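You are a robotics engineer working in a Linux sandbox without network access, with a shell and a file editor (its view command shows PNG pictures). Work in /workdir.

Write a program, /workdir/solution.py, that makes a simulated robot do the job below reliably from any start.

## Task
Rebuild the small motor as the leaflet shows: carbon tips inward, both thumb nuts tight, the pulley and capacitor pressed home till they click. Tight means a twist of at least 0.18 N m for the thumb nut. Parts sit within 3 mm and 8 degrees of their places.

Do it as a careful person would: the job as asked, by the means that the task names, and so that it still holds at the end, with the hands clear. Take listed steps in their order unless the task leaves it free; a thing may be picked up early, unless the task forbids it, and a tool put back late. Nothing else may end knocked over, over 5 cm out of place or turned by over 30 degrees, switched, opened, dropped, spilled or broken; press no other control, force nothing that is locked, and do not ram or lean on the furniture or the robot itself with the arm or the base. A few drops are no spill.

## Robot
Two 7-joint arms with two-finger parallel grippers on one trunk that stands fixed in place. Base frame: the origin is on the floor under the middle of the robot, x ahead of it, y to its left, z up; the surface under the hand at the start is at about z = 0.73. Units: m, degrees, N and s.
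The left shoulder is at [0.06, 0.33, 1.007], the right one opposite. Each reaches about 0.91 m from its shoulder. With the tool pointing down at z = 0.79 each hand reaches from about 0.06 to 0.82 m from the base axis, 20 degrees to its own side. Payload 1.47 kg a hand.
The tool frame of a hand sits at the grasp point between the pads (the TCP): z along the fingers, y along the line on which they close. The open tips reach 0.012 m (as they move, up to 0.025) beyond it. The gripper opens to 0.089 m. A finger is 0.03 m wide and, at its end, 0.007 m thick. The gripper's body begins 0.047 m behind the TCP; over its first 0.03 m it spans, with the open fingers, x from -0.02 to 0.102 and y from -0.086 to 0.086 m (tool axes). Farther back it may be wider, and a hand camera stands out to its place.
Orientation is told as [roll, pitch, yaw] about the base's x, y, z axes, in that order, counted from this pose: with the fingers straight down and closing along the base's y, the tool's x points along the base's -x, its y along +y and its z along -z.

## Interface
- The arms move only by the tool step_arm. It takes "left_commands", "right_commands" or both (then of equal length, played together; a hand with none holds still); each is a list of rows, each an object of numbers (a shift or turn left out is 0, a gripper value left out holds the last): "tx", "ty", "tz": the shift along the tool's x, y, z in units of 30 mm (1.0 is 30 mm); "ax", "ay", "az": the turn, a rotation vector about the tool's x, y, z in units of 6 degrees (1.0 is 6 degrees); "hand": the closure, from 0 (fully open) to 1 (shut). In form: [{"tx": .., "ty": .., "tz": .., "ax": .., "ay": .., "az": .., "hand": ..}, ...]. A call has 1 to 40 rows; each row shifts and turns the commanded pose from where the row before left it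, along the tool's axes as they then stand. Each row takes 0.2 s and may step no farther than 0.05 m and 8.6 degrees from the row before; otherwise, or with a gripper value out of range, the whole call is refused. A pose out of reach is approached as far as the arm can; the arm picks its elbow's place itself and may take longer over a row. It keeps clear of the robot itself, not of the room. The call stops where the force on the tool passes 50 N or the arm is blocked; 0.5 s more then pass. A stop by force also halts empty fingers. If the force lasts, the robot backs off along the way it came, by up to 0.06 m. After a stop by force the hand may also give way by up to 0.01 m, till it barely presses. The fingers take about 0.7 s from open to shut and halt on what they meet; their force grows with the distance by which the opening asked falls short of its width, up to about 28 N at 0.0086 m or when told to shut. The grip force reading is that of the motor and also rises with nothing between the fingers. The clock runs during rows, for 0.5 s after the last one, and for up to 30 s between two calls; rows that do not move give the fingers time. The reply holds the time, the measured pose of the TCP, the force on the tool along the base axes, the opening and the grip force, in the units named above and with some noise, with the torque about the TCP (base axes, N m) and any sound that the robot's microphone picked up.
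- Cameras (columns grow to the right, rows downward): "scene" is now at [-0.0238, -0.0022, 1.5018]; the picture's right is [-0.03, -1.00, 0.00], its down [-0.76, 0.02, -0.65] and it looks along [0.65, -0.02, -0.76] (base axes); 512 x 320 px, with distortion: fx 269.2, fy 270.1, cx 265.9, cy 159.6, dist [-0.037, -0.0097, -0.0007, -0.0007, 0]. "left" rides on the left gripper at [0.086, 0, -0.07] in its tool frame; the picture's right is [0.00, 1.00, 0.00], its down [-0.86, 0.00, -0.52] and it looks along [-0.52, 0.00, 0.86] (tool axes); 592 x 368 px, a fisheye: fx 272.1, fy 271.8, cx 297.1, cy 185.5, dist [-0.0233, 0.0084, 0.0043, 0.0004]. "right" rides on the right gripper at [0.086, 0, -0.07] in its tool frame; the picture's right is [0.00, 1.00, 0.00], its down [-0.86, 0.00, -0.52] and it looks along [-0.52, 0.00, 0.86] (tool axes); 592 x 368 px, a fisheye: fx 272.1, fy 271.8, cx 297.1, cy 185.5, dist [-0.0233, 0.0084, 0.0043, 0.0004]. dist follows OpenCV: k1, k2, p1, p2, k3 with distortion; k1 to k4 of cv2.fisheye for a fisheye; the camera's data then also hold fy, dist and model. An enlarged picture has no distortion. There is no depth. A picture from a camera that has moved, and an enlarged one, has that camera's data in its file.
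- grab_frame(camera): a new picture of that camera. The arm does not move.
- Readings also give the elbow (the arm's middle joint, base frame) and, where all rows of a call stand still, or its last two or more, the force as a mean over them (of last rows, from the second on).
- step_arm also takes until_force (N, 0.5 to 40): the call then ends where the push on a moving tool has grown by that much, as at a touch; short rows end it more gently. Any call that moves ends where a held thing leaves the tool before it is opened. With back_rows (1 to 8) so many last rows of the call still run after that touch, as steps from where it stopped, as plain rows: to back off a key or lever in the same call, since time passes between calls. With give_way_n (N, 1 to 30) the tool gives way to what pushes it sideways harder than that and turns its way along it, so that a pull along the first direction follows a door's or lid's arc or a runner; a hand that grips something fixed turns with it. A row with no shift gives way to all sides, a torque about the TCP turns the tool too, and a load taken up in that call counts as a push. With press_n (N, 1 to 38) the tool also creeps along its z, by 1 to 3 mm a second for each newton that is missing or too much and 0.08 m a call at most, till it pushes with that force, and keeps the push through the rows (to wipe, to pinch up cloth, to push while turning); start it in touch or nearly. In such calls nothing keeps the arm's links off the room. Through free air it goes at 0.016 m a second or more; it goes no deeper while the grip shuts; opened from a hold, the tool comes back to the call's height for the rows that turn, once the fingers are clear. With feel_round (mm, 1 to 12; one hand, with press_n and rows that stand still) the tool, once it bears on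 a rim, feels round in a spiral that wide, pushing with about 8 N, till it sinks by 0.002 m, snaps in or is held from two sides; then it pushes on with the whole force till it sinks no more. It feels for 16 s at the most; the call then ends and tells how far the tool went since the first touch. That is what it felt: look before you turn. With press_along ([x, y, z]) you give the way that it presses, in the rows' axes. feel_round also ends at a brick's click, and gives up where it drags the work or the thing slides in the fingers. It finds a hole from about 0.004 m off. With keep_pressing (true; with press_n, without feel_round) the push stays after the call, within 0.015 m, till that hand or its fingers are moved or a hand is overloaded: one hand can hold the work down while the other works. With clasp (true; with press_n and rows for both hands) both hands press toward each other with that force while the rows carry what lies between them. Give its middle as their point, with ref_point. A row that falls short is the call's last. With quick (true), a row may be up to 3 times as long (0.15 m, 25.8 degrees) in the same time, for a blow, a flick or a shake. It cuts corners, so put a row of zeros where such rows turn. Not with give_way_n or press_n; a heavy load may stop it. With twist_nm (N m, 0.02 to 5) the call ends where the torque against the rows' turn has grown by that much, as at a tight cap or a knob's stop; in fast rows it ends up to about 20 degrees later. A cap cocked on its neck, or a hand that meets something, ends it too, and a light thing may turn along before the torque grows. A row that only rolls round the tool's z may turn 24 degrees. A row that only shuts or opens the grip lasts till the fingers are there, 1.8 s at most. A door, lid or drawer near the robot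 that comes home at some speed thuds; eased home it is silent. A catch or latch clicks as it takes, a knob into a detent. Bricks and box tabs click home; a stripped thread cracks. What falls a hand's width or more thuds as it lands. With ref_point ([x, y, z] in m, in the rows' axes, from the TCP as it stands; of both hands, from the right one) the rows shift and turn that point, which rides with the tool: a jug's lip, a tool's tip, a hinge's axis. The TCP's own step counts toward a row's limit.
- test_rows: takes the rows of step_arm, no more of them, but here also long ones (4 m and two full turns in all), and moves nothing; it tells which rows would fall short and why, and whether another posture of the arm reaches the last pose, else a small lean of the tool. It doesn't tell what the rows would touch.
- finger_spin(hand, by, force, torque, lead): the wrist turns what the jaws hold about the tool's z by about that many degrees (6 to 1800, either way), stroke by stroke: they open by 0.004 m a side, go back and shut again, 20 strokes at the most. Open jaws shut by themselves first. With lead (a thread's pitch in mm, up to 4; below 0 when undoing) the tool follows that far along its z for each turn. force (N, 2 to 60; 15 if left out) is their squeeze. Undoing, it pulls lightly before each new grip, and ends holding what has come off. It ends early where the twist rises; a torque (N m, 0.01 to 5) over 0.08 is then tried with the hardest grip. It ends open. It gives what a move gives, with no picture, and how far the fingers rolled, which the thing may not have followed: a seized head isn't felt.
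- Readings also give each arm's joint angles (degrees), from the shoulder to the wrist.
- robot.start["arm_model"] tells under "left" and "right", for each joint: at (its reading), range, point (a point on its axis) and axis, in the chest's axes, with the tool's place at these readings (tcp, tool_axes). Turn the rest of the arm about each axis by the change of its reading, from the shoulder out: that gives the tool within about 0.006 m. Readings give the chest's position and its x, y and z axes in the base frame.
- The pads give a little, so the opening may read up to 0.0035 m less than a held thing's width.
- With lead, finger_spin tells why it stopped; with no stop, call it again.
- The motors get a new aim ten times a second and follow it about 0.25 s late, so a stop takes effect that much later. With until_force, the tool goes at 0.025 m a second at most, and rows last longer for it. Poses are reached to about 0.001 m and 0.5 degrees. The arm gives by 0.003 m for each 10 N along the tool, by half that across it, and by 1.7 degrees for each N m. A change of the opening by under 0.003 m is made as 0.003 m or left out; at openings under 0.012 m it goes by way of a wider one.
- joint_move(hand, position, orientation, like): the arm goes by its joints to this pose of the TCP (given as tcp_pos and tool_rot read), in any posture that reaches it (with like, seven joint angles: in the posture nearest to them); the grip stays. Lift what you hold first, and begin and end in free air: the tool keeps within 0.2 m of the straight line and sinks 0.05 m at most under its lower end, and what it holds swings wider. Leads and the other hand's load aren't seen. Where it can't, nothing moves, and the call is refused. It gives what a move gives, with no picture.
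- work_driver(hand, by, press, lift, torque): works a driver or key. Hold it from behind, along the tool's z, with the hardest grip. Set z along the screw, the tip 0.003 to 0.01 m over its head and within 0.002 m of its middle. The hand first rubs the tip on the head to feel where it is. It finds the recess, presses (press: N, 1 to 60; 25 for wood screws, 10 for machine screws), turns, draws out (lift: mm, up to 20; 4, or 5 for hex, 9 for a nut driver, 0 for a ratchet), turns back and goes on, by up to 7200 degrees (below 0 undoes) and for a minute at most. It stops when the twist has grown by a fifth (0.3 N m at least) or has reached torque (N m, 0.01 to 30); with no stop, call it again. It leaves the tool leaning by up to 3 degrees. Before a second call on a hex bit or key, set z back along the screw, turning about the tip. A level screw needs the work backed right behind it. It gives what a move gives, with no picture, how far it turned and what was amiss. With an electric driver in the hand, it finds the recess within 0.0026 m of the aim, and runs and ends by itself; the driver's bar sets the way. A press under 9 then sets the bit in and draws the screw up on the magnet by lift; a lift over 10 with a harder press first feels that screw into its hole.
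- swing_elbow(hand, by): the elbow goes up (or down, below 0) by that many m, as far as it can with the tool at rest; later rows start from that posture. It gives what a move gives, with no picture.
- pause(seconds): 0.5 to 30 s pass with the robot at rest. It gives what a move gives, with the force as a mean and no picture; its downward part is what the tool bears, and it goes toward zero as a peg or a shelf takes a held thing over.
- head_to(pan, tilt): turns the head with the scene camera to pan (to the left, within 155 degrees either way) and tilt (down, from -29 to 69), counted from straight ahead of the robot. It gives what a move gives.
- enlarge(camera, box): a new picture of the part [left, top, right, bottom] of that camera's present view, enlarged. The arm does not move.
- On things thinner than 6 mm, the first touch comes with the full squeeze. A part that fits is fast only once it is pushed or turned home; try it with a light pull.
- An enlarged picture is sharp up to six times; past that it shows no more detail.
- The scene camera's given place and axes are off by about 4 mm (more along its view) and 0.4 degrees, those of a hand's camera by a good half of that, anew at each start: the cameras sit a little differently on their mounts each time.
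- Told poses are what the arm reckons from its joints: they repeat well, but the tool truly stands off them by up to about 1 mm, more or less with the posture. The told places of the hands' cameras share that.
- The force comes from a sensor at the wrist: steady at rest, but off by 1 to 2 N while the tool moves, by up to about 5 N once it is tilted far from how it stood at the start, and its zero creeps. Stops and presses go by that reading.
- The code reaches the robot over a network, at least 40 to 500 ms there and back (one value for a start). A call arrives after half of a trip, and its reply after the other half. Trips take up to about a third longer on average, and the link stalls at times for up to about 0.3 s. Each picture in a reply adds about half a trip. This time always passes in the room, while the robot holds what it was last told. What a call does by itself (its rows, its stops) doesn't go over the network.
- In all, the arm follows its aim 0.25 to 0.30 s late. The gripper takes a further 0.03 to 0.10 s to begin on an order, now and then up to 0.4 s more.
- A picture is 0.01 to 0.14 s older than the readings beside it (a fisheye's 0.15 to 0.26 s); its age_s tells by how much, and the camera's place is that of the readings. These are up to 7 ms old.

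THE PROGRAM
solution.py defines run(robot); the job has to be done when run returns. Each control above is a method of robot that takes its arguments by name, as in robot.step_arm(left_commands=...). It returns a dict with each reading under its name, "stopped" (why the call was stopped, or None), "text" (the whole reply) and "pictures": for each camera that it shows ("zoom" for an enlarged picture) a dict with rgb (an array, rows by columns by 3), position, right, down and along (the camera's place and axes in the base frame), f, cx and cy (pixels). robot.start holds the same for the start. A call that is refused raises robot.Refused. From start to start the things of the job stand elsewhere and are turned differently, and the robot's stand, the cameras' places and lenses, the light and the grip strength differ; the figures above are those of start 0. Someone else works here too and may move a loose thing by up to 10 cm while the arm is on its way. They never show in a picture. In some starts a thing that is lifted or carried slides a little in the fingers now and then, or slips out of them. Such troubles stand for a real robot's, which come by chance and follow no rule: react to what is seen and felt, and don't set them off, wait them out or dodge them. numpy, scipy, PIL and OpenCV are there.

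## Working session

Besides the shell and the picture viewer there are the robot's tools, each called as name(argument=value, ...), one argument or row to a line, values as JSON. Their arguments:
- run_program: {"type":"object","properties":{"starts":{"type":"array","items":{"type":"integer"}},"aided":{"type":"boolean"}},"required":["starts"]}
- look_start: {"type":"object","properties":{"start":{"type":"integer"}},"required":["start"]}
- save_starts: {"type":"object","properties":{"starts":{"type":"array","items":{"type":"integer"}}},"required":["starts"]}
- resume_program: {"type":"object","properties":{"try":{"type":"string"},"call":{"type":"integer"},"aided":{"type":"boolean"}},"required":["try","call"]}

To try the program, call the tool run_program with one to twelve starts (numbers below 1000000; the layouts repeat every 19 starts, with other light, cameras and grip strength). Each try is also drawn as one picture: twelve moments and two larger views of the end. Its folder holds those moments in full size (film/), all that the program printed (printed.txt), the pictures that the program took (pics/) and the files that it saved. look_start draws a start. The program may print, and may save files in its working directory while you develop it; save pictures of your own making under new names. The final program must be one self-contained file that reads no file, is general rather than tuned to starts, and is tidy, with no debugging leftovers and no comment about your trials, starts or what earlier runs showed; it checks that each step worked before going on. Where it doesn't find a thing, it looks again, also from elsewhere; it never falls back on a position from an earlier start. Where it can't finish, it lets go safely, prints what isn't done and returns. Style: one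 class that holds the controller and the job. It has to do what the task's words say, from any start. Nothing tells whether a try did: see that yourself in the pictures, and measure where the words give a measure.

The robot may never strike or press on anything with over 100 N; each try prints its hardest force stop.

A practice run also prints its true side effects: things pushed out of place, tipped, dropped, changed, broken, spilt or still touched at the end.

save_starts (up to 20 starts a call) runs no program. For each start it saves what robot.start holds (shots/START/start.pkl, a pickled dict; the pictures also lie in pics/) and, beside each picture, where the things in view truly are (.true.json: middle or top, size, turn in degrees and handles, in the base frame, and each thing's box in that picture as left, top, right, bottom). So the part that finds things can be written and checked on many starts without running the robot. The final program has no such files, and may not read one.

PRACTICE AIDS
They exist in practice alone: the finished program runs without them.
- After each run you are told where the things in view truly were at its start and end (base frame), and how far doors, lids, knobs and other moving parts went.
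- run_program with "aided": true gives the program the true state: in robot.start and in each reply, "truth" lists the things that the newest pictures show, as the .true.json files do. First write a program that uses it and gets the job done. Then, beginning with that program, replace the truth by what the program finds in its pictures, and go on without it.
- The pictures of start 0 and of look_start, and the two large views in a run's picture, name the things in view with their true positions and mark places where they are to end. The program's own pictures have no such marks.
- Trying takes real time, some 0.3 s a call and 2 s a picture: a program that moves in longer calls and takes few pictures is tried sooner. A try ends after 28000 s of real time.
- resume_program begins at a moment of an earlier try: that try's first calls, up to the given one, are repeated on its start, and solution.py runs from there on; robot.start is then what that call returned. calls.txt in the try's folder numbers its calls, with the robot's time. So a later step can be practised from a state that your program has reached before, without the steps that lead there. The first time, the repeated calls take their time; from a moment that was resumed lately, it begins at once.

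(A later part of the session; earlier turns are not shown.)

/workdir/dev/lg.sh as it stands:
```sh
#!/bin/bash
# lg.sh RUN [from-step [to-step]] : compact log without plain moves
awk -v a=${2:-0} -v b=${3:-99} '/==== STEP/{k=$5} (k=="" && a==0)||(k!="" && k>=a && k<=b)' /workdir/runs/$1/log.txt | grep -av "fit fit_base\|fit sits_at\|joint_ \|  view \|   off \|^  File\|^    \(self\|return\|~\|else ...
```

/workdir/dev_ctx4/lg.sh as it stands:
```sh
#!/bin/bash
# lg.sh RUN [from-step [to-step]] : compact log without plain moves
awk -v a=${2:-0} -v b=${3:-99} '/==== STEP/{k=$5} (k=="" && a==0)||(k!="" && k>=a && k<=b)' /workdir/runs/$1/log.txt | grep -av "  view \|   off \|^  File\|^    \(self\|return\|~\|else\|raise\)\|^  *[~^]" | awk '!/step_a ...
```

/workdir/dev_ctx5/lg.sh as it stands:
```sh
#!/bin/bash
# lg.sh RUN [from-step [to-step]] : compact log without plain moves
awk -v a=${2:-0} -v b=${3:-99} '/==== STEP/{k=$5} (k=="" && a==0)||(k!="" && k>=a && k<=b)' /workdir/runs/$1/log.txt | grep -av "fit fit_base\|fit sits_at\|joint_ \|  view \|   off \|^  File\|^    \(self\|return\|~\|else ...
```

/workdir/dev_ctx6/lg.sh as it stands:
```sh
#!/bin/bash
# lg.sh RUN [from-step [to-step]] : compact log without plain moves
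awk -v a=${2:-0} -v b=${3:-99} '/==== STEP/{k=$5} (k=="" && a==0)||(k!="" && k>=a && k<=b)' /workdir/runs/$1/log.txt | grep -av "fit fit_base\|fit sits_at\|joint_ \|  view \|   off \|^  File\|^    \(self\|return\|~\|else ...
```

run_program(
  starts=[57,61,59,64],
  aided=true,
)

```text
start 57: the program ran to its end; ended at 321 s after 147 calls; force stops 0; side effects: none; picture: runs/022_start57/film.png
truly, at the start (base frame, m): ball bearing middle [0.518, 0.108, 0.734], turned -177.0 degrees; ball bearing middle [0.519, -0.193, 0.745], turned -19.0 degrees; brush plate middle [0.54, 0.32, 0.751], turned -90.0 degrees; brush holder middle [0.453, 0.243, 0.747], turned -115.0 degrees; brush holder middle [0.617, 0.294, 0.747], turned -164.0 degrees; spacer sleeve middle [0.653, 0.414, 0.736], turned 0.0 degrees; spacer sleeve middle [0.469, 0.279, 0.754], turned 172.0 degrees; spacer sleeve middle [0.475, -0.157, 0.754], turned -131.0 degrees; spacer sleeve middle [0.561, -0.147, 0.754], turned -105.0 degrees; small stator middle [0.721, 0.29, 0.762], turned -169.0 degrees; wound rotor middle [0.739, -0.289, 0.8], turned -25.0 degrees; cooling fan middle [0.664, -0.344, 0.748], turned -91.0 degrees; bearing bracket middle [0.563, -0.304, 0.753], turned 91.0 degrees; washer middle [0.529, -0.241, 0.748], turned -91.0 degrees; washer middle [0.528, -0.291, 0.748], turned -91.0 degrees; thumb nut middle [0.469, -0.231, 0.747], turned 105.0 degrees
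truly, at the end (base frame, m): ball bearing middle [0.518, 0.108, 0.734], turned -177.0 degrees; ball bearing middle [0.519, -0.193, 0.745], turned -19.0 degrees; brush plate middle [0.54, 0.32, 0.751], turned -90.0 degrees; brush holder middle [0.453, 0.243, 0.747], turned -115.0 degrees; brush holder middle [0.617, 0.294, 0.747], turned -164.0 degrees; spacer sleeve middle [0.653, 0.414, 0.736], turned 0.0 degrees; spacer sleeve middle [0.469, 0.279, 0.754], turned 172.0 degrees; spacer sleeve middle [0.475, -0.157, 0.754], turned -131.0 degrees; spacer sleeve middle [0.561, -0.147, 0.754], turned -105.0 degrees; small stator middle [0.721, 0.29, 0.762], turned -169.0 degrees; wound rotor middle [0.739, -0.289, 0.8], turned -25.0 degrees; cooling fan middle [0.664, -0.344, 0.748], turned -91.0 degrees; bearing bracket middle [0.563, -0.304, 0.753], turned 91.0 degrees; washer middle [0.575, -0.493, 0.731], turned -40.0 degrees; washer middle [0.528, -0.291, 0.748], turned -91.0 degrees; thumb nut middle [0.469, -0.231, 0.747], turned 105.0 degrees
built 0 t 320.7 calls 147 cpu 49

start 61: the program ran to its end; ended at 317 s after 153 calls; force stops 0; side effects: none; picture: runs/022_start61/film.png
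truly, at the start (base frame, m): ball bearing middle [0.42, 0.143, 0.743], turned -95.0 degrees; ball bearing middle [0.518, -0.209, 0.743], turned 121.0 degrees; brush plate middle [0.49, 0.27, 0.751], turned -90.0 degrees; brush holder middle [0.55, 0.127, 0.747], turned 32.0 degrees; brush holder middle [0.379, 0.062, 0.738], turned -175.0 degrees; spacer sleeve middle [0.476, 0.082, 0.754], turned -17.0 degrees; spacer sleeve middle [0.568, 0.315, 0.754], turned -32.0 degrees; spacer sleeve middle [0.554, -0.256, 0.754], turned 69.0 degrees; spacer sleeve middle [0.386, -0.186, 0.745], turned -161.0 degrees; small stator middle [0.655, 0.322, 0.762], turned -137.0 degrees; wound rotor middle [0.684, -0.284, 0.809], turned -30.0 degrees; cooling fan middle [0.639, -0.382, 0.748], turned -91.0 degrees; bearing bracket middle [0.56, -0.345, 0.753], turned -91.0 degrees; washer middle [0.504, -0.279, 0.748], turned -91.0 degrees; washer middle [0.503, -0.329, 0.748], turned -91.0 degrees; thumb nut middle [0.436, -0.243, 0.747], turned -142.0 degrees
truly, at the end (base frame, m): ball bearing middle [0.42, 0.143, 0.743], turned -95.0 degrees; ball bearing middle [0.518, -0.209, 0.743], turned 121.0 degrees; brush plate middle [0.49, 0.27, 0.751], turned -90.0 degrees; brush holder middle [0.55, 0.127, 0.747], turned 32.0 degrees; brush holder middle [0.379, 0.062, 0.738], turned -175.0 degrees; spacer sleeve middle [0.476, 0.082, 0.754], turned -17.0 degrees; spacer sleeve middle [0.568, 0.315, 0.754], turned -32.0 degrees; spacer sleeve middle [0.554, -0.256, 0.754], turned 69.0 degrees; spacer sleeve middle [0.386, -0.186, 0.745], turned -161.0 degrees; small stator middle [0.655, 0.322, 0.762], turned -137.0 degrees; wound rotor middle [0.684, -0.284, 0.809],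 turned -30.0 degrees; cooling fan middle [0.639, -0.382, 0.748], turned -91.0 degrees; bearing bracket middle [0.56, -0.345, 0.753], turned -91.0 degrees; washer middle [0.59, -0.534, 0.731], turned -43.0 degrees; washer middle [0.503, -0.329, 0.748], turned -91.0 degrees; thumb nut middle [0.436, -0.243, 0.747], turned -142.0 degrees
built 0 t 316.9 calls 153 cpu 82

start 59: the program ran to its end; ended at 538 s after 220 calls; force stops 0; side effects: none; picture: runs/022_start59/film.png
truly, at the start (base frame, m): ball bearing middle [0.514, 0.328, 0.743], turned -154.0 degrees; ball bearing middle [0.557, -0.02, 0.743], turned 66.0 degrees; brush plate middle [0.484, 0.442, 0.751], turned -83.0 degrees; brush holder middle [0.393, 0.445, 0.746], turned 97.0 degrees; brush holder middle [0.467, 0.355, 0.747], turned -176.0 degrees; spacer sleeve middle [0.522, 0.28, 0.754], turned 165.0 degrees; spacer sleeve middle [0.419, 0.368, 0.754], turned 67.0 degrees; spacer sleeve middle [0.427, -0.04, 0.754], turned -55.0 degrees; spacer sleeve middle [0.493, -0.256, 0.754], turned 62.0 degrees; small stator middle [0.619, 0.542, 0.758], turned 33.0 degrees; wound rotor middle [0.668, -0.28, 0.8], turned 14.0 degrees; cooling fan middle [0.632, -0.199, 0.748], turned -89.0 degrees; bearing bracket middle [0.551, -0.166, 0.753], turned -89.0 degrees; washer middle [0.493, -0.102, 0.748], turned -89.0 degrees; washer middle [0.494, -0.152, 0.748], turned -89.0 degrees; thumb nut middle [0.447, -0.102, 0.747], turned -89.0 degrees
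truly, at the end (base frame, m): ball bearing middle [0.555, 0.15, 0.748], turned 140.0 degrees; ball bearing middle [0.557, -0.02, 0.743], turned 66.0 degrees; brush plate middle [0.555, 0.15, 0.764], turned -90.0 degrees; brush holder middle [0.528, 0.15, 0.773], turned 90.0 degrees; brush holder middle [0.582, 0.15, 0.773], turned -90.0 degrees; spacer sleeve middle [0.556, 0.11, 0.78], turned 165.0 degrees; spacer sleeve middle [0.419, 0.368, 0.754], turned 67.0 degrees; spacer sleeve middle [0.427, -0.04, 0.754], turned -55.0 degrees; spacer sleeve middle [0.555, 0.19, 0.78], turned -7.0 degrees; small stator middle [0.555, 0.15, 0.807], turned -90.0 degrees; wound rotor middle [0.555, 0.15, 0.815], turned 52.0 degrees; cooling fan middle [0.632, -0.199, 0.748], turned -89.0 degrees; bearing bracket middle [0.551, -0.166, 0.753], turned -89.0 degrees; washer middle [0.493, -0.102, 0.748], turned -89.0 degrees; washer middle [0.494, -0.152, 0.748], turned -89.0 degrees; thumb nut middle [0.447, -0.102, 0.747], turned -89.0 degrees
[98] the holder is not where it was
built 8 t 538.1 calls 220 cpu 162

start 64: the program ran to its end; ended at 552 s after 241 calls; force stops 0; side effects: none; picture: runs/022_start64/film.png
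truly, at the start (base frame, m): ball bearing middle [0.631, 0.246, 0.743], turned 155.0 degrees; ball bearing middle [0.599, -0.054, 0.743], turned -176.0 degrees; brush plate middle [0.59, 0.42, 0.751], turned -90.0 degrees; brush holder middle [0.515, 0.221, 0.744], turned -157.0 degrees; brush holder middle [0.588, 0.323, 0.747], turned -66.0 degrees; spacer sleeve middle [0.68, 0.212, 0.745], turned -177.0 degrees; spacer sleeve middle [0.494, 0.323, 0.745], turned 131.0 degrees; spacer sleeve middle [0.677, -0.111, 0.754], turned -40.0 degrees; spacer sleeve middle [0.673, -0.037, 0.754], turned 176.0 degrees; small stator middle [0.777, 0.419, 0.762], turned -123.0 degrees; wound rotor middle [0.864, -0.117, 0.749], turned -89.0 degrees; cooling fan middle [0.728, -0.235, 0.748], turned -92.0 degrees; bearing bracket middle [0.649, -0.197, 0.753], turned -92.0 degrees; washer middle [0.595, -0.13, 0.748], turned -92.0 degrees; washer middle [0.593, -0.179, 0.748], turned -92.0 degrees; thumb nut middle [0.52, -0.144, 0.747], turned 31.0 degrees
truly, at the end (base frame, m): ball bearing middle [0.631, 0.246, 0.743], turned 155.0 degrees; ball bearing middle [0.655, 0.099, 0.748], turned 156.0 degrees; brush plate middle [0.655, 0.1, 0.764], turned -90.0 degrees; brush holder middle [0.627, 0.1, 0.773], turned 90.0 degrees; brush holder middle [0.681, 0.1, 0.773], turned -90.0 degrees; spacer sleeve middle [0.68, 0.212, 0.745], turned -177.0 degrees; spacer sleeve middle [0.494, 0.323, 0.745], turned 131.0 degrees; spacer sleeve middle [0.655, 0.139, 0.78], turned -36.0 degrees; spacer sleeve middle [0.655, 0.06, 0.78], turned 174.0 degrees; small stator middle [0.655, 0.099, 0.807], turned 90.0 degrees; wound rotor middle [0.655, 0.099, 0.816], turned -100.0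 degrees; cooling fan middle [0.728, -0.235, 0.748], turned -92.0 degrees; bearing bracket middle [0.649, -0.197, 0.753], turned -92.0 degrees; washer middle [0.595, -0.13, 0.748], turned -92.0 degrees; washer middle [0.593, -0.179, 0.748], turned -92.0 degrees; thumb nut middle [0.52, -0.144, 0.747], turned 31.0 degrees
[220] joint_move was refused: it found no way there; nothing moved
built 8 t 551.6 calls 241 cpu 139
```

```bash
cd /workdir; for r in 57 61; do grep -a "VARIANT\|RESULT" runs/022_start$r/log.txt | sed 's/  */ /g; s/^\[[0-9 ]*\] //' | paste - - - | cut -c1-220; echo; done; for r in 59 64; do W=150 dev/lg.sh 022_start$r 0 8 | grep -a "STEP\|SITS\|SHORT\|sight\|SETB\|locate"; done
```

```text
VARIANT 0 20 18.8 z 754.8 [-4.6 1.9 11.5]	RESULT w 18.4 z 755.2 [-2.7 3. 11.4] grasp 1.3	RESULT lifted 18.0 0.0 [([0.572, -0.497, 0.731], 0)]
VARIANT 0 3 19.8 z 755.1 [-0.8 -0.1 2.1]	RESULT w 20.0 z 755.1 [-0.4 1.3 2.8] grasp 0.1	RESULT lifted 20.0 0.0 [([0.573, -0.496, 0.731], 0)]
VARIANT 0 0 16.5 z 755.0 [-0.6 -0.2 0.2]	RESULT w 17.2 z 756.7 [-1.5 0.6 3.4] grasp 1.1	RESULT lifted 16.8 0.0 [([0.573, -0.495, 0.731], 0)]
VARIANT 4 12 19.3 z 755.9 [-2.6 0.3 5.9]	RESULT w 19.6 z 756.2 [-1.6 0.5 7.5] grasp 1.8	RESULT lifted 18.8 0.1 [([0.573, -0.495, 0.731], 0)]
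VARIANT 0 35 10 z 754.9 [-10.3 2.9 19.7]	RESULT w 10.0 z 757.0 [-4.1 4.4 20.9] grasp 2.8	RESULT lifted 9.2 0.0 [([0.574, -0.493, 0.731], 0)]
VARIANT 0 28 18.3 z 754.9 [-7.7 1.8 16.3]	RESULT w 17.2 z 756.4 [ 0. 0.4 12.7] grasp 0.1	RESULT lifted 18.4 0.2 [([0.576, -0.492, 0.731], 0)]
VARIANT 0 28 19.3 z 754.8 [-3.6 1.4 13.4]	RESULT w 16.4 z 756.5 [-0.6 0.2 11.5] grasp 4.5	RESULT lifted 18.8 0.1 [([0.574, -0.494, 0.731], 0)]
VARIANT 0 12 19.3 z 754.9 [-4.2 1.1 7.9]	RESULT w 18.8 z 755.2 [-2.3 0.8 7.2] grasp 0.1	RESULT lifted 18.8 0.1 [([0.575, -0.493, 0.731], 0)]
VARIANT 0 3 19.3 z 755.1 [-0.9 0.2 2.4]	RESULT w 19.2 z 755.3 [-0.5 -0.2 2.9] grasp 0.3	RESULT lifted 18.8 0.2 [([0.575, -0.493, 0.731], 0)]

VARIANT 0 3 19.3 z 754.9 [-0.4 1. 1.9]	RESULT w 18.5 z 755.4 [-0.8 0.8 3.4] grasp 1.4	RESULT lifted 18.2 0.1 [([0.593, -0.537, 0.731], 0)]
VARIANT 0 12 19.3 z 755.0 [-2.1 1. 6.8]	RESULT w 19.1 z 755.2 [-1.3 0.5 7.2] grasp 0.4	RESULT lifted 19.1 0.0 [([0.592, -0.536, 0.731], 0)]
VARIANT 0 28 19.3 z 754.9 [-7.5 2.3 14.8]	RESULT w 20.8 z 755.2 [-1.7 -1.4 12.4] grasp 1.6	RESULT lifted 19.5 0.0 [([0.59, -0.54, 0.731], 0)]
VARIANT 0 28 18.3 z 754.8 [-3.1 1.3 12.7]	RESULT w 18.5 z 755.3 [-2.9 0.4 13.2] grasp 2.0	RESULT lifted 18.2 0.1 [([0.589, -0.539, 0.731], 0)]
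VARIANT 0 35 10 z 754.8 [-9.7 3. 18.7]	RESULT w 5.6 z 756.7 [-3.2 2.4 19.4] grasp 3.4	RESULT lifted 9.9 0.1 [([0.59, -0.538, 0.731], 0)]
VARIANT 4 12 19.3 z 755.9 [-2.4 1.2 7.2]	RESULT w 19.5 z 756.1 [-1.9 0.8 7.2] grasp 1.2	RESULT lifted 18.8 0.1 [([0.59, -0.538, 0.731], 0)]
VARIANT 0 0 16.5 z 755.0 [-0.2 0.5 0.9]	RESULT w 16.8 z 756.6 [-1. 0.5 3.3] grasp 0.3	RESULT lifted 16.8 0.0 [([0.59, -0.538, 0.731], 0)]
VARIANT 0 3 19.8 z 755.0 [-0.8 0.6 2.4]	RESULT w 20.1 z 755.1 [-0.5 -1.3 2.9] grasp 1.1	RESULT lifted 20.1 0.1 [([0.59, -0.536, 0.731], 0)]
VARIANT 0 20 18.8 z 754.8 [-6.3 2. 11.3]	RESULT w 18.8 z 755.1 [-2.7 1.5 10.9] grasp 1.2	RESULT lifted 18.2 0.0 [([0.59, -0.534, 0.731], 0)]

[35 92] ==== STEP 0 bearing call 35 
[45 144] sight bearing [-0.6 -0.7 -0.2] [-0. 0. -0.] ERR[0.6 0.6 -0.6] tilt 0.2/0
[50 154] SHORT 3.1 gate 4.0 end 2.7 dF [0. -0.2 0. ]
[55 160] SITS True 2 ERR[0.5 0.8 -0.2] tilt 0.1/0
[55 160] ==== STEP 1 plate call 55 
[67 188] sight plate [-0.2 0. 0.2] [0.1 0.2 0.3] ERR[1. -0. -0.7] tilt 0.1/0
[71 199] SHORT 0.4 gate 108.6 end -2.0 dF [-1.4 0.6 4.1]
[74 203] SITS True 1 ERR[0.4 -0.7 -0.6] tilt 0.0/0
[74 203] ==== STEP 2 holder call 74 
[84 228] sight holder [0.1 0.3 0.3] [-0. -0.4 -0.1] ERR[0.9 -0.1 -0.9] tilt 0.4/0
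[91 241] SHORT 0.5 gate 4.0 end -2.0 dF [-0.4 0.9 5.1]
[96 248] SITS True 2 ERR[0.6 -0.4 -0.6] tilt 0.1/0
[96 248] ==== STEP 3 holder call 96 
[98 256] locate sc0.70 sup0.53
[98 256] !!!! SETBACK the holder is not where it was
[98 256] ==== STEP 3 holder call 98 recover
[108 278] ==== STEP 3 holder call 108 
[129 337] sight holder [0.5 0.4 0.2] [-0. 0.5 -0. ] ERR[1. 0.2 -0.6] tilt 0.4/1
[136 350] SHORT 1.6 gate 4.0 end -2.0 dF [0.4 0.6 0.8]
[141 357] SITS True 2 ERR[0.6 -0.4 -1.2] tilt 0.1/0
[141 357] ==== STEP 4 sleeve call 141 
[152 390] sight sleeve [-0.8 -1.1 -0.4] [-0.2 0.7 -0.1] ERR[0.2 0.2 -0.9] tilt 0.6/0
[158 402] SHORT 3.5 gate 103.6 end 3.5 dF [-0.5 0.2 -0.2]
[161 405] SITS True 1 ERR[0.2 0.6 -0.6] tilt 0.1/0
[161 405] ==== STEP 5 sleeve call 161 
[171 428] sight sleeve [-0. -0.5 0.1] [-0. 1. -0.] ERR[0.6 0.3 0. ] tilt 179.3/0
[176 439] SHORT 0.5 gate 103.6 end -2.0 dF [-0.5 0.4 0.4]
[179 443] SITS True 1 ERR[-0.9 0.4 -0.9] tilt 179.8/0
[179 443] ==== STEP 6 stator call 179 
[190 471] sight stator [-0.1 -0.9 0.1] [0.1 0.2 -0.1] ERR[0.1 -1. 0.2] tilt 0.4/0
[196 482] SHORT 1.0 gate 73.6 end -2.0 dF [0.5 -0.1 1.4]
[199 485] SITS True 1 ERR[0.6 -0.5 -1.1] tilt 0.1/0
[199 485] ==== STEP 7 rotor call 199 
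[210 517] sight rotor [1. -0.5 0.3] [-0.2 1.1 -0. ] ERR[-0.2 0.6 -0.7] tilt 0.7/1
[217 534] SHORT 0.3 gate 24.0 end -2.0 dF [-0.1 0.1 6. ]
[220 538] SITS True 1 ERR[0.1 0.1 -0.5] tilt 0.1/0
[220 538] ==== STEP 8 sleeve call 220 
[36 92] ==== STEP 0 bearing call 36 
[47 147] sight bearing [0.6 1.2 0.6] [-0. -0.1 -0. ] ERR[-0.2 -1.6 0.6] tilt 179.6/1
[52 157] SHORT 2.7 gate 4.0 end 2.7 dF [0.1 0.1 0.3]
[57 163] SITS True 2 ERR[-0.8 -1.1 -0.1] tilt 179.9/0
[57 163] ==== STEP 1 plate call 57 
[69 192] sight plate [0.8 -0.5 0.2] [-0.3 0.1 0.6] ERR[-0.8 1.1 -0.6] tilt 0.1/0
[75 204] SHORT 0.9 gate 108.6 end -2.0 dF [2.4 -1.6 2.2]
[78 207] SITS True 1 ERR[-0.2 1.4 -0.2] tilt 0.1/0
[78 207] ==== STEP 2 holder call 78 
[88 227] sight holder [-0.5 -1. -0.2] [-0.6 -0.3 -0.1] ERR[-1.2 1. -0.4] tilt 0.3/0
[95 239] SHORT 3.1 gate 4.0 end -2.0 dF [-0.3 -0.1 0. ]
[97 240] sight holder [-0.1 -0.7 -0.1] [-0.5 -0.5 -0.1] ERR[-0.9 1.6 0.4] tilt 0.4/0
[102 246] SHORT 0.0 gate 4.0 end -2.0 dF [-0.8 0.3 3.9]
[107 252] SITS True 2 ERR[-1.1 1.7 0.9] tilt 0.2/0
[107 252] ==== STEP 3 holder call 107 
[118 282] sight holder [-0.5 1.2 -0.5] [0. 1. -0.1] ERR[-0.2 -1.1 0.6] tilt 0.8/0
[125 294] SHORT 0.2 gate 4.0 end -2.0 dF [0.1 0.1 0.6]
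[130 300] SITS True 2 ERR[0.7 -1.2 0.1] tilt 0.1/0
[130 300] ==== STEP 4 sleeve call 130 
[146 339] sight sleeve [1.4 -0.4 1. ] [0.2 0.3 0.1] ERR[-0.5 1.1 0.1] tilt 179.5/0
[152 351] SHORT 0.7 gate 103.6 end -2.0 dF [1.7 0.6 3.4]
[155 354] SITS False 1 ERR[-1.1 2.1 -0.6] tilt 179.8/0
[157 357] SITS True 1 ERR[-0.4 2.7 -0.2] tilt 179.8/0
[157 357] ==== STEP 5 sleeve call 157 
[168 383] sight sleeve [-0.3 0.6 0.1] [-0.1 0.3 -0.1] ERR[-0.2 -0.9 0.5] tilt 0.3/0
[174 395] SHORT 1.3 gate 103.6 end -2.0 dF [-1.1 -1.5 4.4]
[177 398] SITS True 1 ERR[-0.8 -1.2 -0.7] tilt 0.2/0
[177 398] ==== STEP 6 stator call 177 
[189 430] sight stator [-1. -0.2 -0.3] [0.3 -0.1 0.1] ERR[-1.1 0.6 -0.5] tilt 0.2/1
[195 442] SHORT 0.7 gate 73.6 end -2.0 dF [2.7 -0.4 3.8]
[198 446] SITS True 1 ERR[-0.2 1.2 -0.4] tilt 0.1/0
[198 446] ==== STEP 7 rotor call 198 
[213 495] locate sc0.85 sup0.66
[220 518] !!!! SETBACK joint_move was refused: it found no way there; nothing moved
[225 524] sight rotor [-2.3 -0.1 3. ] [0.2 4. 0.5] ERR[-1.3 -0.3 0.5] tilt 4.0/4
[229 528] sight rotor [-2.4 0.1 3. ] [0.2 4. 0.6] ERR[-1.4 -0.1 -0.4] tilt 0.3/0
[236 545] SHORT 1.3 gate 24.0 end -2.0 dF [0.2 1.5 3.6]
[239 548] SITS False 1 ERR[-0.7 0.6 -1.7] tilt 0.0/0
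[241 552] SITS True 1 ERR[-0.6 0.2 -1. ] tilt 0.1/0
[241 552] ==== STEP 8 sleeve call 241 
```

```bash
cd /workdir; ls; ls dev; wc -l dev/*.py
```

```text
dev
dev_ctx4
dev_ctx5
dev_ctx6
pics
runs
shots
solution.py
start0
M0.pkl
a_geom.py
b_shapes.py
c_vision.py
d_parts.py
dims.py
dims2.py
ds.py
dv.py
e_find.py
ed.py
f_plan.py
g_job.py
lg.sh
lib0.py
mk.py
models_p.py
mont.py
off.py
rect.py
show.py
tr.py
tru.py
tt.py
x_wash.py
z_dev.py
    78 dev/a_geom.py
   166 dev/b_shapes.py
   215 dev/c_vision.py
   156 dev/d_parts.py
    31 dev/dims.py
    67 dev/dims2.py
    33 dev/ds.py
    24 dev/dv.py
   328 dev/e_find.py
     4 dev/ed.py
   287 dev/f_plan.py
   823 dev/g_job.py
    58 dev/lib0.py
    10 dev/mk.py
    54 dev/models_p.py
    12 dev/mont.py
    33 dev/off.py
    21 dev/rect.py
    18 dev/show.py
    13 dev/tr.py
    15 dev/tru.py
    10 dev/tt.py
    29 dev/x_wash.py
   132 dev/z_dev.py
  2617 total
```

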